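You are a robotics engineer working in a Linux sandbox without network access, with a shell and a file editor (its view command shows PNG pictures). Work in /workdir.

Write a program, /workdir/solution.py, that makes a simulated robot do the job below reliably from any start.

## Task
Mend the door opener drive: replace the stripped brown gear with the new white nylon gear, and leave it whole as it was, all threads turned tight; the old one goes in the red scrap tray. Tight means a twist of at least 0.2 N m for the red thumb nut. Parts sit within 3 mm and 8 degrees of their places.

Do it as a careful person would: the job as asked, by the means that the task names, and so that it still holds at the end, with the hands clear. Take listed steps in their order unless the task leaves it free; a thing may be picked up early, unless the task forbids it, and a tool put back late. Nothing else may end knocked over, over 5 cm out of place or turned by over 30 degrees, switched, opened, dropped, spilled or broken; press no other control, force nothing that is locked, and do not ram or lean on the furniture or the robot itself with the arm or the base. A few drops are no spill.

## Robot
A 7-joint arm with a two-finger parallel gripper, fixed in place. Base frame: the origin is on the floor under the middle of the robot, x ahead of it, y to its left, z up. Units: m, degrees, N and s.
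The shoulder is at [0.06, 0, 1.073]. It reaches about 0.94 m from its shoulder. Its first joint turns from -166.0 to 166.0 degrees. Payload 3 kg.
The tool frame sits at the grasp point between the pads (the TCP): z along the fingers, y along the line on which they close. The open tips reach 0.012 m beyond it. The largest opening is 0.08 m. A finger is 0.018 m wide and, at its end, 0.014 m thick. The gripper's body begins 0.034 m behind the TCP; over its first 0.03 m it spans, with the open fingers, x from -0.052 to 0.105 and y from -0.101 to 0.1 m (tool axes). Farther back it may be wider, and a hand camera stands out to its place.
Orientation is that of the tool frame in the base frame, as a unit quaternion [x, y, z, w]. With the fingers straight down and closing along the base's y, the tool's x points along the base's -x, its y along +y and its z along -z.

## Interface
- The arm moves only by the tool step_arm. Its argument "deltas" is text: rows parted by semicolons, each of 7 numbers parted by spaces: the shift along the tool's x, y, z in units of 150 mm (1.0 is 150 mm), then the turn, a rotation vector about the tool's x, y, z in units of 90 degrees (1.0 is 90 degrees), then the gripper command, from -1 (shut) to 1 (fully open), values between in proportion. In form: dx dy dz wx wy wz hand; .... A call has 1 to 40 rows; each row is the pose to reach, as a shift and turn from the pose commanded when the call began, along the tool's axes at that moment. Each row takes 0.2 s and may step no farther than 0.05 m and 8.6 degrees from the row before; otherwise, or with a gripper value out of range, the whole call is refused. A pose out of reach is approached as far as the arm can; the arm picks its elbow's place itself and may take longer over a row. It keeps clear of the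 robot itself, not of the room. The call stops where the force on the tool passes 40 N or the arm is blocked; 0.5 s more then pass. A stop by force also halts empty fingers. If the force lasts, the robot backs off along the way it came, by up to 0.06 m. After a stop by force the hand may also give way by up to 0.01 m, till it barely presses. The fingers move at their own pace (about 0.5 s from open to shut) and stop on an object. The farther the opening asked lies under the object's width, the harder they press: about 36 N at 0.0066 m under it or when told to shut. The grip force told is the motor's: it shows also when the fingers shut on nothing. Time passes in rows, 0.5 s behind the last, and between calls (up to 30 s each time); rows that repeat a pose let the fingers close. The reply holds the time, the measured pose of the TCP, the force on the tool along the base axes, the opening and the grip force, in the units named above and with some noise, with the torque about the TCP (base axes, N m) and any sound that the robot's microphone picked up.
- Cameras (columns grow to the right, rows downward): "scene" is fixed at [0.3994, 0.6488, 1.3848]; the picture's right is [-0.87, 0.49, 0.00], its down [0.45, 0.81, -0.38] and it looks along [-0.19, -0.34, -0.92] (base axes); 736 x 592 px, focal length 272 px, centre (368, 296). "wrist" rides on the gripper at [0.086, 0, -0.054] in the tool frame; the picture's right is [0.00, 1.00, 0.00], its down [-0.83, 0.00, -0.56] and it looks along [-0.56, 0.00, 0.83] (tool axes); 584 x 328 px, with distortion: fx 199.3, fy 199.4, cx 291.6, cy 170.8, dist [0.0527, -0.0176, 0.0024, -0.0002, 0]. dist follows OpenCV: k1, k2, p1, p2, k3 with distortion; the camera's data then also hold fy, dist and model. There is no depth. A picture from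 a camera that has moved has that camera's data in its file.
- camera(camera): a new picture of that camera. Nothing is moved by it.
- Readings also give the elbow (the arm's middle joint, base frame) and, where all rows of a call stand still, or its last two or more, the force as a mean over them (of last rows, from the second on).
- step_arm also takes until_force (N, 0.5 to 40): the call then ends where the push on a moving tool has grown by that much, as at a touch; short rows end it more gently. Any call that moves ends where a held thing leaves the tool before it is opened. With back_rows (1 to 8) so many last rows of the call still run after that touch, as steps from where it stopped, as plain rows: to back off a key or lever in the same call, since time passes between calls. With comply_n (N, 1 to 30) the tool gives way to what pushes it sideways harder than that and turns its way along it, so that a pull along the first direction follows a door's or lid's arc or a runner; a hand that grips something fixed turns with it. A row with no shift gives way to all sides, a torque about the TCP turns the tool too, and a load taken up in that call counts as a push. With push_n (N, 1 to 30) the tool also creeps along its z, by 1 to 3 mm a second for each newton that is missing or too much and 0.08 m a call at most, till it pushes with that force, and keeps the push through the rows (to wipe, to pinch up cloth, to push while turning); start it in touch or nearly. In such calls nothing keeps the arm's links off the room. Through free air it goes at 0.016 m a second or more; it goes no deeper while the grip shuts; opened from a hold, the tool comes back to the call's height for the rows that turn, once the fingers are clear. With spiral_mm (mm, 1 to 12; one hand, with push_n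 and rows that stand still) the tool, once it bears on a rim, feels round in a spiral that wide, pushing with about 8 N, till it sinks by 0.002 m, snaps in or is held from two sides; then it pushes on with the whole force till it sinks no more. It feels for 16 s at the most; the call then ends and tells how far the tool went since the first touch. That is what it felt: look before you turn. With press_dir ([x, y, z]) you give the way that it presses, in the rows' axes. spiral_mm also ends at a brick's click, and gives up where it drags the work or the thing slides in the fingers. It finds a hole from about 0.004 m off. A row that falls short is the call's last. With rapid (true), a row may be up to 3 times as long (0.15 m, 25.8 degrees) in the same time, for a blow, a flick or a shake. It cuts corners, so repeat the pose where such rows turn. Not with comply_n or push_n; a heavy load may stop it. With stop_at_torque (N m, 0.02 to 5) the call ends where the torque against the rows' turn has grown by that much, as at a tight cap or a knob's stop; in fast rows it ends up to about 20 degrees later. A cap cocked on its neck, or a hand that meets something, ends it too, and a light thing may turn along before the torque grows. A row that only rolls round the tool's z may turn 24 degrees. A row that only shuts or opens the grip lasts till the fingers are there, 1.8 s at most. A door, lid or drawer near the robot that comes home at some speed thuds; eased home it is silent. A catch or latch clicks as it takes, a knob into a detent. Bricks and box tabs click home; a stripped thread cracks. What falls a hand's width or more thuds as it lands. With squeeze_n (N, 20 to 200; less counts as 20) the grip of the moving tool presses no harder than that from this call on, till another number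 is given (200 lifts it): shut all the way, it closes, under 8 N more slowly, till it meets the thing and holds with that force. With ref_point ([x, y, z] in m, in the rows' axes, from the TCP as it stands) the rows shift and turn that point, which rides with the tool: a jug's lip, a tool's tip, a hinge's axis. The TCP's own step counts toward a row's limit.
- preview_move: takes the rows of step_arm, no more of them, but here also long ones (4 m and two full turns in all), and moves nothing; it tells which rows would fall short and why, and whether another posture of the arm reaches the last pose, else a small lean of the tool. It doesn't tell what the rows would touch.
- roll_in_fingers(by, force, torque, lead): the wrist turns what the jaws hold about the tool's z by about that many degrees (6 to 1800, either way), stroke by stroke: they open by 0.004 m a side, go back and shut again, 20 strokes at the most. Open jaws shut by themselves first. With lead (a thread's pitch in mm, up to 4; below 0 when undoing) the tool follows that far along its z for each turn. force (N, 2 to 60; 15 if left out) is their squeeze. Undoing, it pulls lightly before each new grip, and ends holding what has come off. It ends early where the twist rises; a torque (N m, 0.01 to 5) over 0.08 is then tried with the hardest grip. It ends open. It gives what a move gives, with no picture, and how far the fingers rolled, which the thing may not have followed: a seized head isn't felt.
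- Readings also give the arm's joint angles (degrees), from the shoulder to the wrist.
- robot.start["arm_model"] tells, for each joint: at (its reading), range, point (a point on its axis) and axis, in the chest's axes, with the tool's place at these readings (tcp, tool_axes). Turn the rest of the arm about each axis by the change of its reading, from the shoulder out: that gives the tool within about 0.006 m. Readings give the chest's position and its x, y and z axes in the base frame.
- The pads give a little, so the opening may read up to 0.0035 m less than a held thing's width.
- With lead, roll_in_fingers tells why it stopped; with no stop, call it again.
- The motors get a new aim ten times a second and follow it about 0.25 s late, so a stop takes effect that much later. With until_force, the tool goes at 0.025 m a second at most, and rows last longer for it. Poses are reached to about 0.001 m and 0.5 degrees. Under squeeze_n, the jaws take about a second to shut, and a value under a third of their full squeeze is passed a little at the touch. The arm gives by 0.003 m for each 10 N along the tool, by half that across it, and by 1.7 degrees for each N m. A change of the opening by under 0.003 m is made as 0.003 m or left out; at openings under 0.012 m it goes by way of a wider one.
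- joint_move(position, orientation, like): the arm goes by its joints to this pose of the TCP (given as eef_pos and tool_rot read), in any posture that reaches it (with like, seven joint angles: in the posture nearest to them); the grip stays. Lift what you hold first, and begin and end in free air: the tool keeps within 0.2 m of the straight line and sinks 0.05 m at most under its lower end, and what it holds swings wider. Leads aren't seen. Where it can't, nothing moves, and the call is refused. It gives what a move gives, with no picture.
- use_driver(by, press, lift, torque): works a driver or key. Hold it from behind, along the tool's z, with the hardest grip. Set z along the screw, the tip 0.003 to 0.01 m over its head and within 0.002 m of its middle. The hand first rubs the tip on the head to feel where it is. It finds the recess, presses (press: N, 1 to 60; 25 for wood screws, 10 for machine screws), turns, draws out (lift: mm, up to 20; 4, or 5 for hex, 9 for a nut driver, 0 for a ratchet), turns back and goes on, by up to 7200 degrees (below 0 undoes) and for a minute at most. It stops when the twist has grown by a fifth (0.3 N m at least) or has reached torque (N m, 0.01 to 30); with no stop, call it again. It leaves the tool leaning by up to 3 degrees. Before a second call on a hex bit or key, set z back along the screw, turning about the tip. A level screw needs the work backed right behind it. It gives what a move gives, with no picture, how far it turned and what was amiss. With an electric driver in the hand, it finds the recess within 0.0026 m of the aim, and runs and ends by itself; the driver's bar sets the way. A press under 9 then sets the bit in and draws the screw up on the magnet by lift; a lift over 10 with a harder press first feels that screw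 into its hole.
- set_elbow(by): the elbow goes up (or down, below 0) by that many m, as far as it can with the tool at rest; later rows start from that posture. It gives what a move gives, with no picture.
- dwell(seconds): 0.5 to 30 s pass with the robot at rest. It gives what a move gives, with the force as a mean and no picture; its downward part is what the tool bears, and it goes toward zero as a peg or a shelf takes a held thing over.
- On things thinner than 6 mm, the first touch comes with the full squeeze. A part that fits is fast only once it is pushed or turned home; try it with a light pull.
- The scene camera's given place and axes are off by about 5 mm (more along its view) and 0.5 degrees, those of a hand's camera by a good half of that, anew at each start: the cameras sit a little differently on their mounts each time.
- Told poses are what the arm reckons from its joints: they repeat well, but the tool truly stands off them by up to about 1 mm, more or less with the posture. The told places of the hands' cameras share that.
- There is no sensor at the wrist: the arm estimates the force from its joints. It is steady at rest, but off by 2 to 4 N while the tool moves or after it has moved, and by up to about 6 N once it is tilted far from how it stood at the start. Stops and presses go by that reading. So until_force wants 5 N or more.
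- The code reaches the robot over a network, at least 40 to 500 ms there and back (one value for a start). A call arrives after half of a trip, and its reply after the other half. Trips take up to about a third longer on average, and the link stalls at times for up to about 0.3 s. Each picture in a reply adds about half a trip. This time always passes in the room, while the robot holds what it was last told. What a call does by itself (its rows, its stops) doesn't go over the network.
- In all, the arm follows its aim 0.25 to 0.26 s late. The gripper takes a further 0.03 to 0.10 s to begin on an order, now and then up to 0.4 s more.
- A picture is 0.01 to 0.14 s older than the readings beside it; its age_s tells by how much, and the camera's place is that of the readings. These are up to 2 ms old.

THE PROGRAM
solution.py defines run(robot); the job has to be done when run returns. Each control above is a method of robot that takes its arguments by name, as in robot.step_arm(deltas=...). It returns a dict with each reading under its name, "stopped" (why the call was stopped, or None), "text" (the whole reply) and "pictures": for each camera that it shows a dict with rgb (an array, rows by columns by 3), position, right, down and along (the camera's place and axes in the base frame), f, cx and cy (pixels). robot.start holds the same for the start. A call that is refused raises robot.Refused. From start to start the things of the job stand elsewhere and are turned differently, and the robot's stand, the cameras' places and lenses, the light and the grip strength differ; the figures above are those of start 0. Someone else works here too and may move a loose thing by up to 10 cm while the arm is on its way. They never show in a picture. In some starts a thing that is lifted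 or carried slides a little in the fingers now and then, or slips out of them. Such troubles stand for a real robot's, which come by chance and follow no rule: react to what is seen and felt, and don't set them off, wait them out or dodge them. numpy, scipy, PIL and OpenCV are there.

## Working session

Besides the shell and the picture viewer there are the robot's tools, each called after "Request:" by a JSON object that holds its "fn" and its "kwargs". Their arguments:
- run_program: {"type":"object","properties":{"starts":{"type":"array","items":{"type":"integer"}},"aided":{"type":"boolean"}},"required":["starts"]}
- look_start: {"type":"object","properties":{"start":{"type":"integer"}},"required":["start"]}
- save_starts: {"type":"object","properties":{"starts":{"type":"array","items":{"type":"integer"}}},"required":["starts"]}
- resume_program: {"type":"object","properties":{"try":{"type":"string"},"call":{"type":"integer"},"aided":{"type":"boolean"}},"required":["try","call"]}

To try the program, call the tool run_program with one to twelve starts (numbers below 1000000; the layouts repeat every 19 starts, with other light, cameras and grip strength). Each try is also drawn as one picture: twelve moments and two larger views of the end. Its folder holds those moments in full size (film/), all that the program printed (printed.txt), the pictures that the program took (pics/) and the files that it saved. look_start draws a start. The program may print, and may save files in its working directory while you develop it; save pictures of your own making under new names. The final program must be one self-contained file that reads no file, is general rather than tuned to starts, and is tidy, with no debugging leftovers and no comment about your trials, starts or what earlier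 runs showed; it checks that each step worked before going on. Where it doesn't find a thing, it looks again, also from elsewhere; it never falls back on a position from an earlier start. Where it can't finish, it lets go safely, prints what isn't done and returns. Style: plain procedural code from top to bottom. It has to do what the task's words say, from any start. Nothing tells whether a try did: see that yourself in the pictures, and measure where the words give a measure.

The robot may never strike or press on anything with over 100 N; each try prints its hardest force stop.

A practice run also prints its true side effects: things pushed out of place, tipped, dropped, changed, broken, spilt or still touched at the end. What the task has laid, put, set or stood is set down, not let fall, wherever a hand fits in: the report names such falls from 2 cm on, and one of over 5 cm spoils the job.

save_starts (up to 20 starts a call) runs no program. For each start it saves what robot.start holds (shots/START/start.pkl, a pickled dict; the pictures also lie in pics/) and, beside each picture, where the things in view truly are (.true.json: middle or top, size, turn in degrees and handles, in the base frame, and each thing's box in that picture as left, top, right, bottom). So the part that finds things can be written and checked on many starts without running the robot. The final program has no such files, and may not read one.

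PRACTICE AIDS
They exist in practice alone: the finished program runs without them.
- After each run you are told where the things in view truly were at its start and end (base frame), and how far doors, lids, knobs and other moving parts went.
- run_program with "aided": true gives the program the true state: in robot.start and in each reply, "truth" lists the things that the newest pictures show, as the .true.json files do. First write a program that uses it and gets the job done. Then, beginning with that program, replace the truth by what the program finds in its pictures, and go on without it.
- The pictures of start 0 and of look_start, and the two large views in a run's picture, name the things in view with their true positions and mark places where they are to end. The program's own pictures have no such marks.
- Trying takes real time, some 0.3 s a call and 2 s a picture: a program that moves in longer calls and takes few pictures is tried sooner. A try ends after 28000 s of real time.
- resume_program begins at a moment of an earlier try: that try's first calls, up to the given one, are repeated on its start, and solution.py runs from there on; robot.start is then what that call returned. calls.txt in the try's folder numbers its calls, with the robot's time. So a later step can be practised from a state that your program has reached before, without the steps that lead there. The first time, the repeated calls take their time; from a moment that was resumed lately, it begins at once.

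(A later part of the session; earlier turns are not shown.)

```bash
cd /workdir && cat dev/p2_vision.py dev/p9_debug.py dev/build.py
```

```text
# Seeing

def make_view(picture):
    axes = np.column_stack([picture['right'], picture['down'], picture['along']])
    camera = frame(*picture['position'])
    camera[:3, :3] = Rotation.from_matrix(axes).as_matrix()
    view = dict(picture, camera=camera, tool=camera @ np.linalg.inv(CAMERA_IN_TOOL))
    view['soft'] = cv2.GaussianBlur(np.sqrt(np.float32(picture['rgb']) + 10), (0, 0), 0.7)

    # Edge strength with its direction as a doubled angle, so that dark and bright sides count alike
    gx, gy = (cv2.Sobel(view['soft'], cv2.CV_32F, *order) / 8 for order in ((1, 0), (0, 1)))
    xx, yy, xy = (gx * gx).sum(2), (gy * gy).sum(2), (gx * gy).sum(2)
    field = np.dstack([xx - yy, 2 * xy]) / (xx + yy + 0.06)[..., None]
    view['field'] = cv2.GaussianBlur(field, (0, 0), 0.8)

    free = np.ones(field.shape[:2], np.float32)
    for side in (1, -1):
        sections = project(view, apply(view['tool'], finger_sections(arm['opening'], side)))
        paint(free, sections[:2], 0)
        paint(free, sections[1:], 0)
    view['free'] = cv2.erode(free, np.ones((7, 7)), borderValue=0)
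    return view


def paint(mask, pixels, value):
    corners = np.int32(pixels[np.abs(pixels).max(-1) < 2000].round())
    if len(corners):
        cv2.fillConvexPoly(mask, cv2.convexHull(corners), value)


def project(view, points, mount=None):
    camera = view['camera'] @ (arm['mount'] if mount is None else mount)
    local = apply(np.linalg.inv(camera), points)
    depth = np.maximum(local[..., 2], 1e-4)
    x, y = local[..., 0] / depth, local[..., 1] / depth
    k1, k2, p1, p2, k3 = view['dist']
    r2 = np.minimum(x * x + y * y, 3.5)
    gain = 1 + r2 * (k1 + r2 * (k2 + r2 * k3)) + np.maximum(2 * (p1 * y + p2 * x), -0.1)
    column = view['f'] * (x * gain + p2 * r2) + view['cx']
    row = view['fy'] * (y * gain + p1 * r2) + view['cy']
    return np.stack([column, row], -1)


def sample(image, pixels):
    places = np.float32(pixels).reshape(-1, pixels.shape[-2], 2)
    values = cv2.remap(image, places, None, cv2.INTER_LINEAR)
    return values.reshape(pixels.shape[:-1] + image.shape[2:])


def placed(pose, edges):
    return np.hstack([apply(pose, edges[:, :3]), edges[:, 3:] @ pose[:3, :3].T])


def edge_pixels(view, edges, shifts=0.0):
    """The pixels of edge points, and the unit normals there."""
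    pixels = project(view, edges[:, :3] + shifts)
    along = project(view, edges[:, :3] + shifts + 1e-4 * edges[:, 3:]) - pixels
    along /= np.linalg.norm(along, axis=-1, keepdims=True) + 1e-12
    return pixels, np.stack([along[..., 1], -along[..., 0]], -1)


def support(view, edges, shifts=0.0):
    """How well the picture shows these edges: about 0 for not at all, and 1 at best."""
    pixels, normals = edge_pixels(view, edges, shifts)
    field, nx, ny = sample(view['field'], pixels), normals[..., 0], normals[..., 1]
    return (field[..., 0] * (nx * nx - ny * ny) + field[..., 1] * 2 * nx * ny).mean(-1)


def edge_offsets(view, pixels, normals, reach):
    """How many pixels along each normal the picture's edge lies, and a weight for each."""
    steps = np.arange(-reach - 1, reach + 1.01, 0.5)
    profile = sample(view['soft'], pixels[:, None] + normals[:, None] * steps[:, None])
    slope = np.linalg.norm(profile[:, 2:] - profile[:, :-2], axis=2)
    left, middle, right = slope[:, :-2], slope[:, 1:-1], slope[:, 2:]
    peaks = np.where((middle >= left) & (middle > right), middle, 0)
    nearness = np.exp(-0.5 * (steps[2:-2] / reach) ** 2)
    best = np.arange(len(pixels)), (np.sqrt(peaks) * nearness).argmax(1)
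    bend = np.maximum(2 * middle[best] - left[best] - right[best], 1e-6)
    offsets = steps[2:-2][best[1]] + np.clip(0.25 * (right[best] - left[best]) / bend, -0.5, 0.5)
    return offsets, np.minimum(peaks[best] / 0.8, 1) / np.sqrt(1 + (4 * offsets / reach) ** 2)


def visible_edges(view, name, pose):
    """The edges of a thing at this pose that nothing hides, in its own frame."""
    scene = {other: pose_of(other) for other in others(name)}
    scene.update({other: view['tool'] @ things[other][1] for other in held_by('hand')})
    scene[name] = pose
    edges = MODELS[name]['edges']
    if name == 'drive':
        for other in held_by('drive'):
            scene[other] = pose @ things[other][1]
            if other == 'bridge' or other in NUTS:
                edges = np.vstack([edges, placed(things[other][1], MODELS[other]['edges'])])
    points = apply(pose, edges[:, :3])
    seen = sample(view['free'], project(view, points)) > 0.99
    rays = (view['camera'] @ arm['mount'])[:3, 3] - points
    lengths = np.linalg.norm(rays, axis=1, keepdims=True)
    steps = np.minimum(np.r_[0.002:0.02:0.002, 0.02:0.25:0.004] / lengths, 1)
    paths = points[:, None] + rays[:, None] * steps[..., None]
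    for other, other_pose in scene.items():
        seen[seen] = distance(other, other_pose, paths[seen]).min(1) > 0.0001
    return edges[seen]


def refine(view, edges, pose, freedom, calibrate=False):
    """Fits a pose to the picture's edges; to calibrate, also the camera's mounting."""
    mount, pads = arm['mount'], placed(view['tool'], pad_edges(arm['opening']))[:99 * calibrate]
    spread = np.r_[freedom, np.array([0.003] * 3 + [0.35] * 3) * calibrate] + 1e-9
    change = np.zeros(12)
    for reach in (3, 2, 2, 1.5, 1.5, 1.5):
        current = np.vstack([placed(pose @ motion(change[:6]), edges), pads])
        pixels, normals = edge_pixels(view, current)
        offsets, weights = edge_offsets(view, pixels, normals, reach)
        columns = []
        for trial in change + 1e-3 * np.diag(spread):
            points = np.vstack([apply(pose @ motion(trial[:6]), edges[:, :3]), pads[:, :3]])
            moved = project(view, points, mount @ motion(trial[6:])) - pixels
            columns.append(1e3 * (moved * normals).sum(1) * weights)
        slopes = np.array(columns)
        change += spread * np.linalg.solve(slopes @ slopes.T + np.eye(12),
                                           slopes @ (offsets * weights) - change / spread)
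        arm['mount'] = mount @ motion(change[6:]) if calibrate else mount
    return pose @ motion(change[:6])


def track(view, name, guess, radius, turn=None, rise=0.0007):
    """The pose of a thing within radius and turn of a guess, and the picture's support for it.

    With no radius, the thing is taken to be on a pin, and is looked for up to rise higher.
    """
    edges = visible_edges(view, name, guess)
    if len(edges) < 12:
        return guess, 0.0
    pitch = MODELS[name]['pitch']
    turn = (pitch / 2 if pitch < 90 else 3.0) if turn is None else turn
    step = max(np.linalg.norm(guess[:3, 3] - view['camera'][:3, 3]) / view['f'], radius / 14)
    size = np.linalg.norm(edges[:, :2], axis=1).max()
    yaws = np.linspace(-turn, turn, 2 * int(np.ceil(np.radians(turn) * size / step)) + 1)
    shifts = grid(radius, step) if radius else np.outer(np.arange(-0.002, rise, step), [0, 0, 1])
    poses, few = [turned(guess, yaw) for yaw in yaws], edges[::1 + len(edges) // 120]
    scores = np.array([support(view, placed(pose, few), shifts[:, None]) for pose in poses])
    which, where = np.unravel_index(scores.argmax(), scores.shape)
    pose = frame(*shifts[where]) @ poses[which]
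    edges = visible_edges(view, name, pose)
    if len(edges) < 12:
        return guess, 0.0
    play = 0.003 if radius else 0.0001
    pose = refine(view, edges, pose, [play, play, min(rise, 0.003), 0, 0, 3.0 * (pitch > 0)])
    return pose, support(view, placed(pose, edges))


def colour_map(view, colour):
    """How much each pixel has of a colour, from 0 to 1, judged against the bench's wood."""
    logs = np.log(cv2.GaussianBlur(np.float32(view['rgb']), (0, 0), 0.8) + 8)
    red, blue, light = logs[..., 0] - logs[..., 1], logs[..., 2] - logs[..., 1], logs[..., 1]
    wood = (red - blue > 0.35) & (red < 0.5)
    if wood.any():
        red, blue, light = (channel - np.median(channel[wood]) for channel in (red, blue, light))
    grey = blue - red - 0.33
    grooves = cv2.morphologyEx(light, cv2.MORPH_BLACKHAT, np.ones((11, 11)))
    amount = {'red': red - 0.4, 'grey': grey, 'white': np.minimum(grey, light + 0.1),
              'brass': -blue - 0.2, 'brown': np.minimum(red - blue + 0.4 * grooves - 0.2, 0.33 - red),
              'steel': np.minimum(grey + 0.11, 0.32 - 1.5 * grey),
              'wood': np.minimum(0.4 - red, 0.07 - grey),
              'bare wood': 0.1 - np.abs(red) - np.abs(blue)}[colour]
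    return np.clip(0.5 + 4 * amount, 0, 1) * view['free']


def patches(view, name, guess, radius, turn, least):
    """Poses near a guess where a thing's colour fills its outline, each with how well it does."""
    _, a, b, corner, _, top = MODELS[name]['solids'][0] / MM
    step, rim = max(min(b / 3, 10) * MM, radius / 80), min(b / 2.5, 12)
    inner, outer = (np.array(rectangle(2 * (a + d), 2 * (b + d), top, 0.9 * (b + d) * (corner == b),
                                       max(a, 36) / 6))[:, :3] for d in (-rim, 1.5 * rim))
    yaws = np.arange(-turn, turn, np.degrees(step / (a * MM))) if a > b else [0.0]
    poses, shifts = [turned(guess, yaw) for yaw in yaws], grid(radius, step)
    unknown = np.ones_like(view['free'])
    for other in others(name):
        for hull in MODELS[other]['hulls']:
            paint(unknown, project(view, apply(pose_of(other), hull)), 0)
    tint = colour_map(view, MODELS[name]['colour']) * unknown
    clutter = np.maximum(tint, 0.6 * (1 - colour_map(view, 'wood')))
    inside, outside = (tint - 0.5) * view['free'], (0.5 - clutter) * view['free'] * unknown
    scores = np.array([sample(inside, project(view, apply(pose, inner) + shifts[:, None])).mean(1)
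                       + sample(outside, project(view, apply(pose, outer) + shifts[:, None])).mean(1)
                       for pose in poses])
    found = []
    while len(found) < 4 and scores.max() > least:
        which, where = np.unravel_index(scores.argmax(), scores.shape)
        found.append((frame(*shifts[where]) @ poses[which], scores.max()))
        scores[:, np.linalg.norm(shifts - shifts[where], axis=1) < 1.5 * b * MM] = -1
    return found


def hunt(view, name, guess, radius, turn=90, least=0.35):
    """Where a thing may be on the bench, likeliest first, by its colour and then by its edges."""
    found = []
    for patch, fill in patches(view, name, guess, radius, turn, least):
        pose, score = track(view, name, patch, 0.015, 6 if MODELS[name]['pitch'] > 90 else None)
        debug('hunt', name, pose[:2, 3], 'fill %.2f edges %.2f' % (fill, score))  #D
        found.append((fill + score, pose if score > 0.25 else patch))
    return [pose for _, pose in sorted(found, key=lambda entry: -entry[0])]


def evidence(view, name):
    """For each pixel, up to 1 if it looks like a fallen part, and down to -1 if it does not."""
    shades = [{'red': {'red', 'brass'}, 'grey': {'steel'}, 'white': {'steel'}}.get(colour, {colour})
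              for colour in (MODELS[thing]['colour'] for thing in [name, *others(name)])]
    tint = np.max([colour_map(view, shade) for shade in shades[0]], 0)
    gaps = 31 if name == 'brown gear' else 11
    for filling, size in ((cv2.MORPH_OPEN, 3), (cv2.MORPH_CLOSE, gaps), (cv2.MORPH_OPEN, 5)):
        disc = cv2.getStructuringElement(cv2.MORPH_ELLIPSE, (size, size))
        tint = cv2.morphologyEx(tint, filling, disc)
    bare, unlike = np.ones_like(tint), np.ones_like(tint)
    body = project(view, apply(pose_of('drive'), MODELS['drive']['hulls'][0]))
    for other, shade in zip(others(name), shades[1:]):
        for index, hull in enumerate(MODELS[other]['hulls']):
            pixels = project(view, apply(pose_of(other), hull))
            paint(bare, pixels, 0)
            if shade == shades[0] or other == 'leaflet' or (other == 'drive' and index > 2):
                paint(unlike, pixels, 0)
            if (other, index) == ('drive', 2):
                paint(unlike, body[len(body) // 2:], 1)
    wood = cv2.erode(np.uint8(colour_map(view, 'bare wood') > 0.5), np.ones((7, 7)))
    area = np.zeros_like(tint)
    paint(area, np.vstack([np.argwhere(wood)[:, ::-1], body]), 1)
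    unlike = cv2.erode(unlike, np.ones((5, 5)))
    return (tint * unlike - (1 - tint) * (0.4 + 0.6 * bare)) * area * view['free']


def blobs(view, name):
    """Places on the bench or the drive where a fallen part may lie, likeliest first."""
    step, size = 0.004, np.sqrt(MODELS[name]['solids'][0, 1:3].prod())
    points = grid(0.55, step) + pose_of('drive')[:3, 3] + [0, 0, 0.012]
    points[distance('drive', pose_of('drive'), points) < 0, 2] += DECK
    points = points.reshape(round(np.sqrt(len(points))), -1, 3)
    plan = sample(np.maximum(evidence(view, name), 0), project(view, points))
    near, wide = (cv2.GaussianBlur(plan, (0, 0), scale * size / step) for scale in (0.6, 1.8))
    scores, found = near - wide, []
    while len(found) < 2 and scores.max() > 0.1:
        found.append(points.reshape(-1, 3)[scores.argmax()])
        debug('blob', name, found[-1], float(scores.max()))  #D
        scores[np.linalg.norm(points - found[-1], axis=2) < 2.5 * size] = 0
    return found


def silhouette(view, name, pose):
    mask = np.zeros(view['free'].shape, np.float32)
    for hull in MODELS[name]['hulls']:
        paint(mask, project(view, apply(pose, hull)), 1)
    return mask


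def fit_silhouettes(views, name, spot):
    """The pose of a part near a spot from its outlines in several views, and how well they fit."""
    maps = [evidence(view, name) for view in views]
    points = np.vstack([grid(0.05, 0.004) + [*spot[:2], bench['height'] + height]
                        for height in np.arange(0.008, 0.15, 0.005)])
    votes = sum(sample(cv2.GaussianBlur(np.maximum(image, 0), (0, 0), 10),
                       project(view, points)) for view, image in zip(views, maps))
    centre, shape = frame(*points[votes.argmax()]), MODELS[name]

    def pose_at(change):
        pose = centre @ motion(change * [MM, MM, MM, 1, 1, 1]) @ frame(*-middle_of(name))
        return raised(pose, max(bench['height'] - bottom_of(name, pose), 0))

    def misfit(change):
        pose = pose_at(change)
        gap = np.abs(bottom_of(name, pose) - bench['height'] - np.array([0, DECK])).min()
        slant = np.abs(tilt_of(pose) - np.array(shape['tilts'])).min()
        trust = 1 - 0.12 * min(gap / 0.008 + slant / 12, 1)
        if 'underside' in shape:        # its outline is much the same from all sides
            for view in views:
                side = 'edges' if (view['camera'] - pose)[:3, 3] @ pose[:3, 2] > 0 else 'underside'
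                trust += support(view, placed(pose, shape[side])) / 3
        return -trust * sum(np.vdot(silhouette(view, name, pose), image)
                            for view, image in zip(views, maps))

    yaws = range(0, 180, 20) if name == 'bridge' else range(0, 360, 45)
    fits = [np.r_[0, 0, 0, Rotation.from_euler('ZX', [yaw, tilt], True).as_rotvec(True)]
            for tilt in shape['tilts'] for yaw in yaws if name == 'bridge' or tilt % 180 or not yaw]
    simplex = np.vstack([np.zeros(6), np.diag([6, 6, -8, 12, 12, 12])])
    for keep in (4, 2, 1):
        fits = sorted((minimize(misfit, fit, method='Nelder-Mead',
                                options=dict(initial_simplex=fit + simplex, maxfev=150)).x
                       for fit in fits), key=misfit)[:keep]
    pose, hits, misses = pose_at(fits[0]), 0, 1
    for view, image in zip(views, maps):
        mask = silhouette(view, name, pose)
        hits += np.vdot(mask, image > 0.2)
        misses += np.vdot(mask, (image < 0.2) * np.maximum(-image, 0.4))
        misses += np.vdot(cv2.dilate(mask, np.ones((21, 21))) - mask, image > 0.2)
    return pose, hits / (hits + misses)


def bridge_marks(view, pose):
    """How clearly the bridge's top shows its dark label and, counting less, its big hole."""
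    rows = [np.linspace([-63, y, 12.3], [-42, y, 12.3], 30) for y in (-8, 8, -2, 0, 2)]
    rows.append(np.linspace([26, -14, 12.3], [26, 14, 12.3], 30))
    pixels = project(view, apply(pose, np.array(rows) * MM))
    if (np.linalg.inv(pose) @ view['camera'])[2, 3] < 0.06 or sample(view['free'], pixels).min() < 1:
        return -1.0
    light = 2 * np.log(sample(view['soft'][..., 1], pixels))
    label = light[:2].mean(1).min() - light[2:5].mean()
    return max(label, 0) + min(light[5].std(), 0.06)


def label_up(views, pose):
    """Of the four poses with the bridge's outline, the one that fits its marks."""
    middle, flips = middle_of('bridge'), np.vstack([np.zeros(3), 180 * np.eye(3)])
    poses = [pose @ motion([*middle, *flip]) @ frame(*-middle) for flip in flips]
    debug('label', np.array([max(bridge_marks(view, pose) for view in views) for pose in poses]) * 100)  #D
    return max(poses, key=lambda option: max(bridge_marks(view, option) for view in views))


def spot_drive(view):
    """Finds the drive by its two red nuts and then by its edges. False if it is not in view."""
    along, height = np.array(MODELS[NUTS[1]]['seat']) * MM
    guess = frame(*view['tool'][:2, 3], bench['height'] + height)
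    nuts = [pose[:3, 3] for pose, _ in patches(view, NUTS[0], guess, 0.45, 0, 0.35)]
    for a, b in itertools.combinations(nuts, 2):
        if abs(np.linalg.norm(b - a) - 2 * along) < 0.015:
            yaw = np.degrees(np.arctan2(b[1] - a[1], b[0] - a[0]))
            record_drive(frame(*(a + b)[:2] / 2, bench['height'], yaw))
            pose, score = track(view, 'drive', pose_of('drive'), 0.01)
            debug('drive?', pose[:2, 3], 'edges %.2f' % score)  #D
            if score > 0.3:
                record_drive(pose)
                return True
            things.clear()
    return False


def align_camera(view):
    """Corrects the camera's place on its mount from where it sees the finger pads."""
    pads, axes = placed(view['tool'], pad_edges(arm['opening'])), view['camera'][:3, :3]
    shifts = np.vstack([grid(0.01, 0.0005) + [0, 0, z] for z in np.arange(-0.01, 0.011, 0.002)])
    arm['mount'] = frame(*shifts[support(view, pads, -(shifts @ axes.T)[:, None]).argmax()])
    refine(view, np.empty((0, 6)), np.eye(4), np.zeros(6), calibrate=True)
    return support(view, pads)



import pickle, base64, time, copy  #D
DEV = dict(calls=-1, truth={}, pics=[], state=None, last=None)  #D
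import sys as _sys, os as _os, builtins as _b  #D
LOG = _sys.stdout if __name__ == 'sol' else open('log.txt', 'w')  #D
def print(*a, **k):  #D
    _b.print(*a, **k)  #D
    if 'file' not in k and LOG is not _sys.stdout: _b.print(*a, file=LOG, flush=True)  #D
np.set_printoptions(precision=2, suppress=True, linewidth=200)  #D
def debug(*words):  #D
    print('  [%.0f #%d]' % (arm.get('t', 0), DEV['calls']), *[('%.2f' % w if isinstance(w, float) else w) for w in words], file=LOG, flush=True)  #D
def trace(reply):  #D
    DEV['calls'] += 1  #D
    arm['t'] = reply.get('t', 0)  #D
    DEV['model'] = reply.get('arm_model') or DEV.get('model')  #D
    if DEV['model'] and 'drive' in things:  #D
        T, m = np.eye(4), DEV['model']  #D
        for at, q, p, a in list(zip(m['at'], reply['joint angles'], m['point'], m['axis']))[:6]:  #D
            c, ax = apply(T, p) + reply['chest position'], T[:3, :3] @ a  #D
            T = T @ motion([*p, *np.array(a) * (q - at)]) @ frame(*-np.array(p))  #D
        room = min(distance(o, pose_of(o), c + np.outer(np.linspace(-0.01, 0.085, 8), ax)).min() for o in others(None)) - 0.055  #D
        if room < 0.03: debug('FOREARM', room * 1000, reply['joint angles'])  #D
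    skip = ('t', 'eef_pos', 'tool_rot', 'ft_force', 'torque', 'opening', 'grasp_force', 'joint angles', 'elbow', 'chest position', 'chest axes', "joints allow a turn about the tool's z of", 'truth')  #D
    extra = [l[:300] for l in reply.get('text', '').split('\n') if l.split(':')[0] not in skip + ('stops so far', 'mean force')]  #D
    opts = arm.pop('options', None)  #D
    if (extra or reply.get('stopped') or (opts and (opts[1] or opts[0] == 1))) and DEV['calls'] > 0:  #D
        debug('   reply', opts, 'z %.1f' % (reply['eef_pos'][2] * 1000), 'F', reply['ft_force'], 'T', reply['torque'], 'open', '%.1f' % (reply['opening'] * 1000), 'g', reply.get('grasp_force'), extra)  #D
def snap(robot):  #D
    reply = robot.camera(camera='wrist')  #D
    DEV['calls'] += 1  #D
    DEV['truth'] = reply.get('truth') or []  #D
    DEV['pics'].append(dict(call=DEV['calls'], pic=reply['pictures']['wrist'], things=copy.deepcopy(things), arm=copy.deepcopy(arm), height=bench['height'], truth=DEV['truth'], fallen=set(fallen)))  #D
    return reply  #D
def tell(name, score):  #D
    key = {'drive': 'door opener', 'tray': 'red scrap', 'white gear': 'white', 'brown gear': 'brown', 'collar': 'collar'}.get(name, 'nut' if name in NUTS else name)  #D
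    pose = pose_of(name)  #D
    rows = [t for t in DEV['truth'] if key in t['name'] and 'foot_top_z' in t]  #D
    if rows:  #D
        t = min(rows, key=lambda t: np.linalg.norm(pose[:2, 3] - t['centre'][:2]))  #D
        debug('   truth', name, np.r_[(pose[:2, 3] - t['centre'][:2]) * 1000, (pose[2, 3] - t['foot_top_z'][0]) * 1000, wrap(yaw_of(pose) - t['yaw'], MODELS[name]['pitch'] or 1e-9)].round(1), 'tilt', t['tilt'], 'edges', float(score))  #D
def checkpoint(steps):  #D
    debug('STEP', steps[0], 'left', len(steps))  #D
    pickle.dump((things, arm, bench['height'], {k: v for k, v in bench['view'].items() if k not in ('soft', 'field', 'free', 'camera', 'tool')}, len(steps), DEV['calls']), open('state%d.pkl' % len(steps), 'wb'))  #D
def restore(steps):  #D
    if not DEV['state']:  #D
        return False  #D
    a, b, bench['height'], picture, left, DEV['calls'] = pickle.loads(base64.b64decode(DEV['state']))  #D
    things.update(a); now = dict(arm); arm.update(b, opening=0.08); bench['view'] = make_view(picture); arm.update(pose=now['pose'], opening=now['opening'])  #D
    del steps[:len(steps) - left]  #D
    return True  #D
def finish():  #D
    pickle.dump(DEV['pics'], open('pics.pkl', 'wb'))  #D
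import sys,re,base64
parts=[open('/workdir/dev/%s.py'%p).read() for p in ('p1_shapes','p2_vision','p3_motion','p4_job','p9_debug')]
src=''.join(parts); lines=src.split('\n'); mode=sys.argv[1]
out=[]
if mode=='final':
    for l in ''.join(parts[:4]).split('\n'):
        if l.endswith('#D') or l.endswith('#D!'): continue
        out.append(l[4:-5] if l.endswith('#D>') else l)
    src='\n'.join(out).replace("    view = make_view(robot.camera(camera='wrist')['pictures']['wrist'])\n    return view","    return make_view(robot.camera(camera='wrist')['pictures']['wrist'])")
    open('/workdir/solution.py','w').write(src)
else:
    for l in lines:
        if l.endswith('#D!'): out.pop()
        out.append(l)
    src='\n'.join(out); open('/workdir/dev/sol.py','w').write(src)
    if len(sys.argv)>2: src+="\nDEV['state']=%r\n"%base64.b64encode(open(sys.argv[2],'rb').read())
    if mode=='dev': open('/workdir/solution.py','w').write(src)
```

```bash
cd /workdir && cat dev/sm.py dev/lg.py dev/x/e7.py dev/exp.py; python3 dev/lg.py runs/027_start7 100 270 'study|fallen grip|set down|mishap|TOSS|toss|truth' | cut -c1-200 | head -70
```

```text
# compact story of a run
import sys,re
for d in sys.argv[1:]:
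    out=[]; 
    for l in open('/workdir/runs/%s/log.txt'%d.replace('runs/','')):
        m=re.match(r'\s*\[(\d+) #(\d+)\]\s*(.*)',l)
        if not m: continue
        c,t=m.group(2),m.group(3); f=[float(x) for x in re.findall(r'-?\d+\.?\d*(?:e[-+]\d+)?',t)]; w=None
        if t.startswith('TOSSED'): w='\n  '+t[7:17]+':'
        elif t.startswith('study'): w='S%s(t%.0f%s,%.2f)'%(c,f[3],',b%.0f'%f[4] if f[4]>1 else '',f[5]) if f[5]>0.35 else 's'
        elif t.startswith('fallen grip'): w='G(l%.0f)'%(f[3]**2+f[4]**2)**.5
        elif t.startswith('mishap'): w='!%s %s'%(c if not out or t[7:34] not in out[-1] else '',t[7:34])
        elif t.startswith('RIGHTED'): w='OK'
        elif t.startswith('GAVE'): w='GAVEUP'
        elif t.startswith('FOREARM') and f[0]<5: w='FA%.0f'%f[0]
        if w and not (out and w==out[-1] and w!='s'): out.append(w)
    print(d,' '.join(out))
import sys,re,os
d=sys.argv[1]; f=d+'/log.txt' if os.path.exists(d+'/log.txt') else d+'/printed.txt'
lo,hi=(int(sys.argv[2]),int(sys.argv[3])) if len(sys.argv)>3 else (0,99999); pat=sys.argv[4] if len(sys.argv)>4 else '.'
n=0
for l in open(f):
    m=re.match(r'\s*\[(\d+) #(\d+)\]',l)
    if m: n=int(m.group(2))
    if not lo<=n<=hi: continue
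    l=l.replace("the force on the tool changed by as much as was asked; the commanded pose now lies on the row's line, as far along as the tool got",'FORCE')
    l=re.sub(r"'mean force: [^']*',? ?",'',l); l=re.sub(r"'stops so far[^']*',? ?",'',l)
    if re.search(r'reply \(1, \{\}\).*\[\]$',l) : continue
    l=re.sub(r' +',' ',l).replace('until_force','uf').replace('[ ','[').replace('-0. ','0 ').replace('0. ','0 ').replace("'",'').replace('stopped in row','@')
    if re.search(pat,l): print(l.rstrip()[:260])
def toss(robot, name, rng, deck=False):
    """practice only: picks a part and lets it tumble"""
    lift = MODELS[name]['free'] * MM if things[name][0] == 'drive' else 0.015
    grasp(robot, name)
    if name == 'sprocket' and lift > 0.02: pull_off(robot)
    move(robot, raised(arm['pose'], lift), 0.005)
    place = free_place(name) @ things[name][1]
    point, yaw = place[:3, 3].copy(), front_yaw() + rng.choice([90, -90]) + rng.uniform(-20, 20)
    lean, roll = rng.uniform(45, 62), 0
    if name == 'bridge': lean, roll, yaw = 0, rng.choice([-1, 1]) * 45, yaw_of(place)
    if deck: point, lean = apply(pose_of('drive'), [rng.uniform(0.04, 0.07), rng.uniform(-0.02, 0.02), DECK]), rng.uniform(30, 50)
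    for y in (yaw, yaw + 180, yaw + 30, yaw + 150):
        tool = resting(name, tool_pose([0, 0, 0], y, lean, roll), point)
        if effort(tool) < np.inf: break
    h = 0.012
    while clearance(raised(tool, h), 0.06, name) < 0.01: h += 0.005
    hover(robot, tool, h); move(robot, raised(tool, h))
    part = pose_of(name); record(name, 'bench', part); fallen.add(name)
    set_jaws(robot, 0.06); move(robot, raised(arm['pose'], 0.05))
    debug('TOSSED', name, lean, h * 1000)

real_carry, tossed, RNG = carry, set(), []
def carry(robot, name, holder):
    if not RNG: RNG.append(np.random.default_rng(int(robot.start['pictures']['wrist']['rgb'].sum())))
    rng = RNG[0]; first = (name, holder) not in tossed; tossed.add((name, holder))
    if first and name not in fallen and rng.random() < (0.7 if name in ('sprocket', 'white gear', 'collar') else 0.3):
        return toss(robot, name, rng, rng.random() < 0.2 and name != 'bridge')
    real_carry(robot, name, holder)
import sys,subprocess
subprocess.run(['python3','/workdir/dev/build.py','dev']+sys.argv[2:])
open('/workdir/solution.py','a').write('\n'+open(sys.argv[1]).read())
 [216 #114] study sprocket [468.66 335.34 828.65] tilt 124.73 bottom 70.79 overlap 0.13
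 [231 #122] study sprocket [833.32 444.65 814.84] tilt 88.56 bottom 54.38 overlap 0.24
 [255 #133] study sprocket [435.88 142.55 757.81] tilt 123.85 bottom 0.00 overlap 0.76
 [255 #133] fallen grip [0.4 20.77 0.76 0 0 -6.79] 58.72
 [284 #143] set down sprocket True high by -0.31
 [303 #156] study sprocket [461.04 322.2 820.15] tilt 52.73 bottom 63.15 overlap 0.14
 [320 #166] study sprocket [436.35 154.23 757.89] tilt 122.49 bottom 0.00 overlap 0.77
 [320 #166] fallen grip [0.41 22.28 0.76 0 0 -8.59] 58.69
 [343 #174] set down sprocket True high by -0.06
 [362 #187] study sprocket [532.83 347.73 868.12] tilt 17.57 bottom 121.05 overlap 0.00
 [380 #197] study sprocket [437.08 154.62 757.78] tilt 123.28 bottom 0.00 overlap 0.76
 [380 #197] fallen grip [0.41 22.3 0.76 0 0 -8.31] 58.76
 [404 #205] set down sprocket True high by -0.40
 [423 #218] study sprocket [465.25 322.15 818.7 ] tilt 52.69 bottom 61.65 overlap 0.15
 [440 #228] study sprocket [436.26 155.34 757.84] tilt 122.80 bottom 0.00 overlap 0.78
 [440 #228] fallen grip [0.41 22.43 0.76 0 0 -6.87] 58.71
 [464 #237] set down sprocket True high by -0.11
 [484 #250] study sprocket [510.25 359.34 759.76] tilt 107.15 bottom 0.00 overlap 0.21
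 [501 #260] study sprocket [436.22 154.25 757.92] tilt 122.07 bottom 0.00 overlap 0.75
 [501 #260] fallen grip [0.41 22.29 0.76 0 0 -9.01] 58.60
 [524 #268] set down sprocket True high by 0.00
```

```bash
cd /workdir && cat dev/ed.py; python3 dev/lg.py runs/027_start11 480 700 'study|fallen grip|set down|mishap|TOSS|toss' | cut -c1-160 | head -40; python3 dev/lg.py runs/027_start10 40 52 | cut -c1-200;  python3 dev/lg.py runs/027_start10 155 170 | cut -c1-200; python3 dev/lg.py runs/027_start10 355 375 | cut -c1-200; python3 dev/lg.py runs/027_start3 15 40 | cut -c1-200
```

```text
def sub(f,a,b,n=1):
    f='/workdir/dev/'+{1:'p1_shapes',2:'p2_vision',3:'p3_motion',4:'p4_job',9:'p9_debug'}.get(f,f)+'.py'
    s=open(f).read(); assert a in s,(f,a); open(f,'w').write(s.replace(a,b,n))
 [1610 #483] TOSSED sprocket 58.34 132.00
 [1635 #498] study sprocket [320.48 473.97 758.57] tilt 123.98 bottom 0.00 overlap 0.72
 [1635 #498] fallen grip [0.54 61.21 0.76 4.39 -2.39 0.23] 58.58
 [1667 #509] set down sprocket True high by -0.20
 [1693 #524] study sprocket [461.51 569.45 820.62] tilt 142.77 bottom 60.90 overlap 0.11
 [1714 #535] study sprocket [309.48 477.08 755.82] tilt 179.93 bottom 0.00 overlap 0.77
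 [1714 #535] fallen grip [0.54 62.55 0.76 -5.13 -29.56 -72.39] 58.60
 [1743 #545] set down sprocket True high by 0.70
 [1767 #559] study sprocket [300.61 485.45 758.57] tilt 122.30 bottom 0.00 overlap 0.73
 [1767 #559] fallen grip [0.54 63.61 0.76 10 -0.16 25.49] 58.53
 [1799 #569] set down sprocket True high by -0.02
 [1825 #584] study sprocket [441.2 589.93 818.37] tilt 45.21 bottom 62.30 overlap 0.15
 [1845 #594] study sprocket [201.95 655.44 760.06] tilt 112.47 bottom 0.00 overlap 0.22
 [1868 #605] study sprocket [296.67 493.51 758.56] tilt 123.67 bottom 0.00 overlap 0.86
 [1868 #605] fallen grip [0.55 64.47 0.76 2.24 -19.87 -58.04] 56.38
 [1906 #616] set down sprocket True high by -1.49
 [1937 #634] study sprocket [388.88 737.99 937.6 ] tilt 32.36 bottom 184.96 overlap 0.00
 [1960 #647] study sprocket [330.26 778.69 881.14] tilt 21.54 bottom 131.92 overlap 0.00
 [1989 #660] study sprocket [310.59 472.65 758.5 ] tilt 123.61 bottom 0.00 overlap 0.83
 [1989 #660] fallen grip [0.54 62.14 0.76 -29.97 1.4 25.19] 58.54
 [2024 #672] set down sprocket True high by 0.02
 [2050 #686] study sprocket [281.48 477.83 758.56] tilt 123.93 bottom 0.00 overlap 0.86
 [2050 #686] fallen grip [0.53 65.29 0.76 -7.51 -29.04 -79.79] 58.54
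 [2092 #699] set down sprocket True high by 0.19
 [214 #40] reply None z 885.1 F [-0.2, 0.4, 0.4] T [-0.03, -0.04, 0.18] open 41.3 g 0.10 [fingers rolled: -940.0, strokes: 6]
 [246 #43] reply None z 892.3 F [0.3, -0.8, -0.9] T [-0.05, -0.11, -0.05] open 26.8 g 27.60 [fingers rolled: -400.0, strokes: 3, stopped: it has come off its thread and is still held]
 [252 #45] reply (21, {}) z 882.4 F [-3.9, -2.5, 0.1] T [0.3, -0.53, 0.46] open 26.8 g 23.70 [out of reach, approached as far as the arm can: row 16 (row 16: the arm is stretched; short by 0.004 m and
 [253 #46] reply (9, {}) z 882.8 F [-4.6, -3.1, -0.4] T [0.04, -0.5, 0.39] open 26.8 g 23.60 [out of reach, approached as far as the arm can: row 1 (row 1: the arm is stretched; short by 0.005 m and 6
 [255 #47] reply (9, {}) z 881.7 F [-3.5, -3.8, -0.5] T [0.12, -0.32, 0.24] open 26.8 g 24.20 [out of reach, approached as far as the arm can: row 1 (row 1: the arm is stretched; short by 0.005 m and 
 [256 #48] reply (8, {}) z 881.8 F [-4.7, -3.8, -0.1] T [0.19, -0.43, 0.4] open 26.8 g 24.20 [out of reach, approached as far as the arm can: row 1 (row 1: the arm is stretched; short by 0.006 m and 6
 [256 #48] mishap the arm did not reach its aim
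 [638 #155] inspect tray bench [0.03 0.04 0.03 0 0 0.08] edges 0.85
 [638 #155] truth tray [2.9 1.2 -1.5 0.3] tilt 0 edges 0.85
 [642 #158] inspect brown gear tray [0.08 0.16 -0.56 0 0 -0.04] edges 0.43
 [642 #158] truth brown gear [1.7 0.6 -0.4 -0.5] tilt 0 edges 0.43
 [642 #158] STEP (white gear, drive) left 7
 [646 #161] drive moved [0.61 0.33 0.07 0 0 0.22] edges 0.67
 [646 #161] height -0.15
 [646 #161] inspect pinion drive [-0.02 0.01 0 0 0 -0.06] edges 0.54
 [652 #164] inspect white gear bench [0.12 0.21 -0.34 0 0 0.04] edges 0.61
 [652 #164] truth white gear [1.5 -0.3 -0.6 0.3] tilt 0 edges 0.61
 [656 #165] reply (11, {uf: 8}) z 797.8 F [-0.9, -2.4, 2.4] T [0.12, 0.0, 0.09] open 43.7 g 0.10 []
 [658 #166] reply (9, {uf: 8}) z 767.3 F [-3.3, -1.6, 2.9] T [0.12, -0.33, 0.08] open 43.7 g 0.00 []
 [660 #167] mishap the fingers missed the white gear
 [1036 #355] reply (10, {uf: 8}) z 755.0 F [-1.3, -3.4, 2.3] T [0.19, -0.07, 0.2] open 41.9 g 0.10 []
 [1038 #357] in hand output-side nut [0.46 -0.01 0 0 0 0 ] edges 0.74
 [1045 #361] drive moved [0.52 -0.27 0.38 0 0 -0.02] edges 0.72
 [1045 #361] in hand output-side nut [0.48 0.07 0 0 0 0 ] edges 0.81
 [1050 #363] reply (14, {uf: 8}) z 891.7 F [-0.6, -1.1, 3.2] T [-0.15, -0.07, 0.15] open 26.7 g 37.70 ["@ 8: FORCE"]
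 [1050 #363] slide on output-side nut high by 5.41 off [0.21 0.24]
 [1052 #364] reply (8, {uf: 10}) z 891.6 F [-0.8, -1.3, 1.8] T [-0.14, -0.08, 0.1] open 26.7 g 38.40 ["@ 5: FORCE"]
 [1054 #365] reply (5, {push_n: 8, spiral_mm: 3}) z 886.5 F [1.2, -0.8, 2.3] T [-0.01, 0.1, 0.02] open 26.7 g 37.80 [the tool went since the first touch: [-0.0006, -0.0007, -0.005], @ 5: it sank and b
 [1054 #365] slide on output-side nut high by 0.21 off [-0.39 -0.46]
 [1116 #366] reply None z 886.2 F [-0.9, -2.9, 0.0] T [0.15, -0.1, -0.05] open 41.3 g 0.00 [fingers rolled: 1030.0, strokes: 7]
 [1121 #367] tighten, high by 6.71
 [1182 #368] reply None z 884.8 F [-2.8, -1.1, 1.6] T [0.01, -0.13, 0.07] open 41.9 g 0.00 [fingers rolled: 1030.0, strokes: 7]
 [1187 #369] tighten, high by 5.91
 [1203 #370] reply None z 884.9 F [-2.5, -1.7, 1.6] T [0.08, -0.28, 0.04] open 41.9 g 0.10 [fingers rolled: 87.0, strokes: 3, stopped: the twist at the wrist rose to the torque asked for]
 [1205 #371] tighten, high by 6.31
 [1205 #371] mishap the output-side nut does not get tight
 [28 #16] inspect white gear bench [3.23 -1.42 -0.07 0 0 -12.91] edges 0.64
 [28 #16] truth white gear [1.8 -0.4 0.2 -0.2] tilt 0 edges 0.64
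 [28 #16] STEP (sprocket, bench) left 14
 [33 #19] drive moved [-0.01 0.05 -0.16 0 0 -0.04] edges 0.73
 [33 #19] height -0.70
 [33 #19] inspect sprocket drive [0 -0.01 0 0 0 -0.12] edges 0.47
 [33 #19] truth sprocket [0.6 0.6 0.3 -0.4] tilt 0 edges 0.47
 [37 #20] reply (12, {uf: 8}) z 919.0 F [0.3, 1.8, -0.3] T [-0.35, -0.11, -0.02] open 40.0 g 0.10 []
 [40 #21] reply (9, {uf: 8}) z 887.9 F [-0.8, 1.6, -0.5] T [-0.22, -0.25, -0.05] open 40.0 g 0.00 []
 [45 #25] reply (6, {}) z 915.6 F [0.2, 2.1, -1.1] T [-0.36, -0.05, -0.11] open 19.0 g 0.00 [@ 4: the held thing left the tool; the commanded pose is now the measured one]
 [45 #25] mishap the sprocket slipped
 [50 #30] drive moved [0.12 -0.85 0.02 0 0 -0.24] edges 0.74
 [50 #30] height -0.34
 [50 #30] inspect sprocket drive [0.02 0 0 0 0 7.53] edges 0.51
 [50 #30] truth sprocket [0.1 -0.2 0.3 0 ] tilt 0 edges 0.51
 [55 #32] reply (11, {uf: 8}) z 918.8 F [-0.1, 1.8, -0.2] T [-0.22, -0.09, -0.09] open 40.0 g 0.00 []
 [58 #33] reply (9, {uf: 8}) z 888.1 F [-0.1, 1.2, 0.2] T [-0.17, -0.15, 0.02] open 40.0 g 0.00 []
 [64 #37] reply (6, {}) z 915.2 F [0.2, 1.8, 0.2] T [-0.25, -0.16, -0.08] open 20.2 g 0.10 [@ 4: the held thing left the tool; the commanded pose is now the measured one]
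 [64 #37] mishap the sprocket slipped
```

```bash
cd /workdir && sed -n 18,60p runs/027_start3/calls.txt | cut -c1-150; grep -E '#(2[2-5]|3[4-7]|4[5-9]|5[0-2])\]' runs/027_start3/log.txt | cut -c1-220; grep -E '#167\]' runs/027_start10/log.txt | cut -c1-200; grep -h 'tighten, high' runs/0{17,18,20,21,27}_*/log.txt | awk '{printf "%s ", $NF}'
```

```text
18 32.9 s step_arm
19 33.3 s camera
20 36.9 s step_arm
21 39.5 s step_arm
22 40.8 s step_arm
23 42.3 s step_arm
24 44.0 s step_arm
25 45.3 s step_arm
26 46.5 s step_arm
27 47.8 s step_arm
28 49.0 s step_arm
29 50.4 s step_arm
30 50.8 s camera
31 52.4 s step_arm
32 55.4 s step_arm
33 58.1 s step_arm
34 59.3 s step_arm
35 60.9 s step_arm
36 62.5 s step_arm
37 64.1 s step_arm
38 65.4 s step_arm
39 66.6 s step_arm
40 67.9 s step_arm
41 69.3 s step_arm
42 69.7 s camera
43 71.4 s step_arm
44 74.7 s step_arm
45 77.3 s step_arm
46 78.6 s step_arm
47 80.1 s step_arm
48 81.7 s step_arm
49 83.7 s step_arm
50 84.9 s step_arm
51 86.1 s step_arm
52 87.2 s step_arm
53 88.7 s step_arm
54 89.0 s camera
55 91.0 s step_arm
56 94.2 s step_arm
57 96.9 s step_arm
58 98.1 s step_arm
59 99.7 s step_arm
60 101.3 s step_arm
  [41 #22]    reply (1, {}) z 888.2 F [-0.8, 1.7, -0.3] T [-0.2, -0.24, -0.05] open 23.3 g 23.70 []
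  [42 #23]    reply (1, {}) z 888.2 F [-1.0, 1.7, -0.3] T [-0.21, -0.26, -0.05] open 23.2 g 38.20 []
  [45 #25]    reply (6, {}) z 915.6 F [0.2, 2.1, -1.1] T [-0.36, -0.05, -0.11] open 19.0 g 0.00 ['stopped in row 4: the held thing left the tool; the commanded pose is now the measured one']
  [45 #25] mishap the sprocket slipped
  [59 #34]    reply (1, {}) z 888.3 F [-0.2, 1.1, 0.3] T [-0.19, -0.12, -0.03] open 23.4 g 23.20 []
  [61 #35]    reply (1, {}) z 888.3 F [-0.4, 1.2, 0.2] T [-0.22, -0.12, -0.04] open 23.2 g 38.00 []
  [64 #37]    reply (6, {}) z 915.2 F [0.2, 1.8, 0.2] T [-0.25, -0.16, -0.08] open 20.2 g 0.10 ['stopped in row 4: the held thing left the tool; the commanded pose is now the measured one']
  [64 #37] mishap the sprocket slipped
  [77 #45]    reply (9, {'until_force': 8}) z 889.2 F [-0.1, 1.3, 1.1] T [-0.17, 0.01, 0.0] open 40.1 g 0.10 []
  [79 #46]    reply (1, {}) z 889.5 F [-0.3, 0.9, 3.3] T [-0.17, 0.04, -0.01] open 23.2 g 23.20 []
  [80 #47]    reply (1, {}) z 889.5 F [-0.1, 1.1, 3.5] T [-0.17, 0.04, -0.01] open 23.0 g 38.10 []
  [84 #49]    reply (6, {}) z 915.9 F [-0.3, 1.4, -0.6] T [-0.19, -0.03, -0.01] open 19.9 g 0.00 ['stopped in row 4: the held thing left the tool; the commanded pose is now the measured one']
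  [84 #49] mishap the sprocket slipped
  [85 #50]    reply (1, {}) z 915.8 F [-0.2, 1.4, -0.6] T [-0.18, -0.03, -0.01] open 33.8 g 0.10 []
  [87 #52]    reply (1, {}) z 915.8 F [-0.2, 1.5, -0.7] T [-0.2, -0.02, 0.0] open 39.8 g 0.10 []
  [660 #167]    reply (1, {}) z 767.4 F [-3.3, -1.7, 2.8] T [0.12, -0.34, 0.08] open 23.7 g 0.00 []
  [660 #167] mishap the fingers missed the white gear
3.70 0.20 -0.90 4.83 1.73 0.83 3.85 -0.15 -0.55 6.07 2.17 2.37 3.60 0.20 -0.30 4.08 0.68 0.28 3.65 -0.95 -1.35 3.29 0.99 -0.11 5.03 1.63 1.63 4.45 0.85 0.75 4.15 0.75 0.25 3.90 0.10 0.30 4.06 0.96 0.66 4.55 1.35 0.95 5.32 1.52 1.32 3.53 0.13 -0.57 2.82 -2.08 -1.28 2.94 -1.56 -2.06 5.22 1.52 0.62 5.75 4.55 4.05 3.15 2.75 2.45 2.05 1.05 3.21 -0.49 -0.39 3.88 0.78 0.08 4.28 1.28 0.68 3.82 0.72 -0.38 5.12 1.22 -0.08 4.11 2.11 2.51 3.31 -0.59 -1.29 4.34 0.94 0.84 2.62 -1.48 -1.48 3.05 -0.65 -1.45 3.37 -1.43 -1.43 3.46 0.86 -0.14 6.71 5.91 6.31 5.28 3.98 3.78 6.13 4.33 4.83 4.19 1.09 0.69 4.07 1.07 0.37 
```

```bash
cd /workdir && python3 dev/lg.py runs/027_start10 371 440 | cut -c1-220; python3 dev/lg.py runs/027_start10 167 180 | cut -c1-220
```

```text
 [1205 #371] tighten, high by 6.31
 [1205 #371] mishap the output-side nut does not get tight
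 [1212 #377] drive moved [-0.13 0.02 0.28 0 0 -0.07] edges 0.66
 [1212 #377] height -0.41
 [1212 #377] inspect output-side nut drive [-0.68 0.01 -7.7 0.04 0.22 0 ] edges 0.79
 [1212 #377] truth output-side nut [1.3 0.1 0.1 0 ] tilt 0 edges 0.79
 [1217 #379] reply (11, {uf: 8}) z 912.2 F [-1.4, -3.1, 2.0] T [0.25, -0.16, 0.33] open 41.9 g 0.00 []
 [1220 #380] reply (10, {uf: 8}) z 878.4 F [-1.4, -1.4, 2.3] T [-0.1, -0.18, 0.12] open 41.9 g 0.10 []
 [1282 #381] reply None z 881.0 F [-0.7, -2.2, 2.2] T [0.04, 0.03, -0.07] open 42.3 g 0.00 [fingers rolled: -741.0, strokes: 6]
 [1359 #384] reply None z 884.1 F [-0.5, -2.3, 1.2] T [0.1, -0.09, 0.03] open 41.7 g 0.10 [fingers rolled: -920.0, strokes: 6]
 [1406 #387] reply None z 890.3 F [-0.9, -2.1, 0.4] T [-0.1, -0.03, -0.07] open 27.0 g 26.20 [fingers rolled: -560.0, strokes: 4, stopped: it has come off its thread and is still held]
 [1406 #388] in hand output-side nut [-1.26 0.01 0.01 0 0 0 ] edges 0.81
 [1416 #392] drive moved [0.09 -0.23 0.22 0 0 -0.16] edges 0.72
 [1416 #392] in hand output-side nut [-1.1 0.12 0 0 0 0 ] edges 0.82
 [1421 #394] reply (13, {uf: 8}) z 891.2 F [-2.0, -1.0, 0.6] T [-0.11, -0.09, 0.11] open 26.8 g 38.60 ["@ 8: FORCE"]
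 [1421 #394] slide on output-side nut high by 4.58 off [-0.26 0.15]
 [1423 #395] reply (7, {uf: 10}) z 886.4 F [-2.2, -1.0, 2.5] T [-0.06, -0.09, 0.14] open 26.8 g 38.60 ["@ 7: FORCE"]
 [1423 #395] slide on output-side nut high by -0.22 off [-0.46 -0.55]
 [1485 #396] reply None z 884.6 F [0.0, -1.0, 2.2] T [0.0, 0.14, 0.11] open 42.0 g 0.10 [fingers rolled: 1030.0, strokes: 7]
 [1489 #397] tighten, high by 5.28
 [1552 #398] reply None z 883.4 F [-1.9, -1.5, 1.3] T [0.11, -0.11, -0.1] open 41.2 g 0.00 [fingers rolled: 1030.0, strokes: 7]
 [1557 #399] tighten, high by 3.98
 [1573 #400] reply None z 883.2 F [-1.3, -1.4, 0.9] T [0.1, -0.12, -0.02] open 42.3 g 0.10 [fingers rolled: 86.0, strokes: 3, stopped: the twist at the wrist rose to the torque asked for]
 [1576 #401] tighten, high by 3.78
 [1579 #404] drive moved [0.09 -0.57 0.15 0 0 -0.21] edges 0.73
 [1579 #404] height -0.15
 [1579 #404] inspect output-side nut drive [0 0.01 0 0 0 0 ] edges 0.81
 [1579 #404] truth output-side nut [0.5 -1.1 0.1 0 ] tilt 0 edges 0.81
 [1579 #404] STEP (motor-side nut, drive) left 2
 [1584 #407] inspect motor-side nut bench [0.09 0.62 0.07 0 0 0 ] edges 0.79
 [1584 #407] truth motor-side nut [1.6 -0.2 0.3 0 ] tilt 0 edges 0.79
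 [1587 #408] reply (11, {uf: 8}) z 789.0 F [-1.4, 0.2, 1.0] T [-0.21, -0.14, 0.11] open 42.3 g 0.10 []
 [1590 #409] reply (10, {uf: 8}) z 754.8 F [-1.2, -1.1, 3.6] T [-0.11, -0.18, 0.35] open 42.3 g 0.20 []
 [1592 #411] in hand motor-side nut [0.15 0 0 0 0 0 ] edges 0.75
 [1599 #415] drive moved [0.15 0.55 -0.16 0 0 0.08] edges 0.72
 [1599 #415] in hand motor-side nut [0.09 0.04 0 0 0 0 ] edges 0.81
 [1604 #417] reply (14, {uf: 8}) z 886.7 F [-2.7, -1.9, 2.6] T [0.19, -0.21, 0.16] open 26.7 g 37.40 ["@ 8: FORCE"]
 [1604 #417] slide on motor-side nut high by -0.17 off [-0.02 0.04]
 [1666 #418] reply None z 886.2 F [-0.2, -1.4, 1.9] T [-0.01, -0.01, 0.17] open 41.7 g 0.10 [fingers rolled: 1020.0, strokes: 7]
 [1670 #419] tighten, high by 6.13
 [1735 #420] reply None z 884.1 F [-1.2, -2.6, -0.6] T [0.16, -0.04, 0.0] open 41.2 g 0.10 [fingers rolled: 1020.0, strokes: 7]
 [1739 #421] tighten, high by 4.33
 [1764 #422] reply None z 883.6 F [-1.4, -1.8, 0.9] T [0.06, -0.2, 0.05] open 41.2 g 0.00 [fingers rolled: 124.0, strokes: 4, stopped: the twist at the wrist rose to the torque asked for]
 [1767 #423] tighten, high by 4.83
 [1770 #426] drive moved [-0.09 0.05 -0.2 0 0 0.04] edges 0.76
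 [1770 #426] height -0.35
 [1770 #426] inspect motor-side nut drive [0.01 0.01 0 0 0 0 ] edges 0.78
 [1770 #426] truth motor-side nut [1.9 -0.5 0.1 0 ] tilt 0 edges 0.78
 [1770 #426] STEP (sprocket, drive) left 1
 [1774 #429] inspect sprocket bench [0.27 -0.05 0.1 0 0 0.06] edges 0.53
 [1774 #429] truth sprocket [0.7 -0.8 0.5 -0.1] tilt 0 edges 0.53
 [1778 #430] reply (12, {uf: 8}) z 788.2 F [-0.7, -2.4, 3.3] T [0.03, 0.02, 0.05] open 41.2 g 0.10 []
 [1780 #431] reply (9, {uf: 8}) z 758.6 F [-3.0, -1.6, 2.4] T [-0.06, -0.29, 0.05] open 41.2 g 0.10 []
 [1792 #437] reply (1, {}) z 879.7 F [3.0, -1.9, 0.1] T [-0.07, 0.1, -0.04] open 60.2 g 0.10 [heard: thud]
 [1793 #438] TOSSED sprocket 54.84 112.00
 [1793 #439] blob sprocket [0.44 0.41 0.75] 0.47
 [660 #167] mishap the fingers missed the white gear
 [669 #173] drive moved [-0.33 -0.06 -0.1 0 0 0.05] edges 0.68
 [669 #173] height -0.02
 [669 #173] inspect pinion drive [0.04 0 0 0 0 -0.03] edges 0.49
 [674 #176] inspect white gear bench [-18.9 -1.02 0.01 0 0 -6.15] edges 0.05
 [674 #177] hunt white gear [0.62 0.26] fill 0.71 edges 0.71
 [674 #177] hunt white gear [0.77 0.41] fill 0.39 edges 0.19
 [678 #179] inspect white gear bench [0.27 0.91 -0.28 0 0 -0.07] edges 0.59
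 [678 #179] truth white gear [1.5 0.2 -0.8 0.1] tilt 0 edges 0.59
 [683 #180] reply (11, {uf: 8}) z 797.2 F [-0.7, -0.3, 3.0] T [-0.1, -0.14, 0.08] open 43.7 g 0.10 []
```

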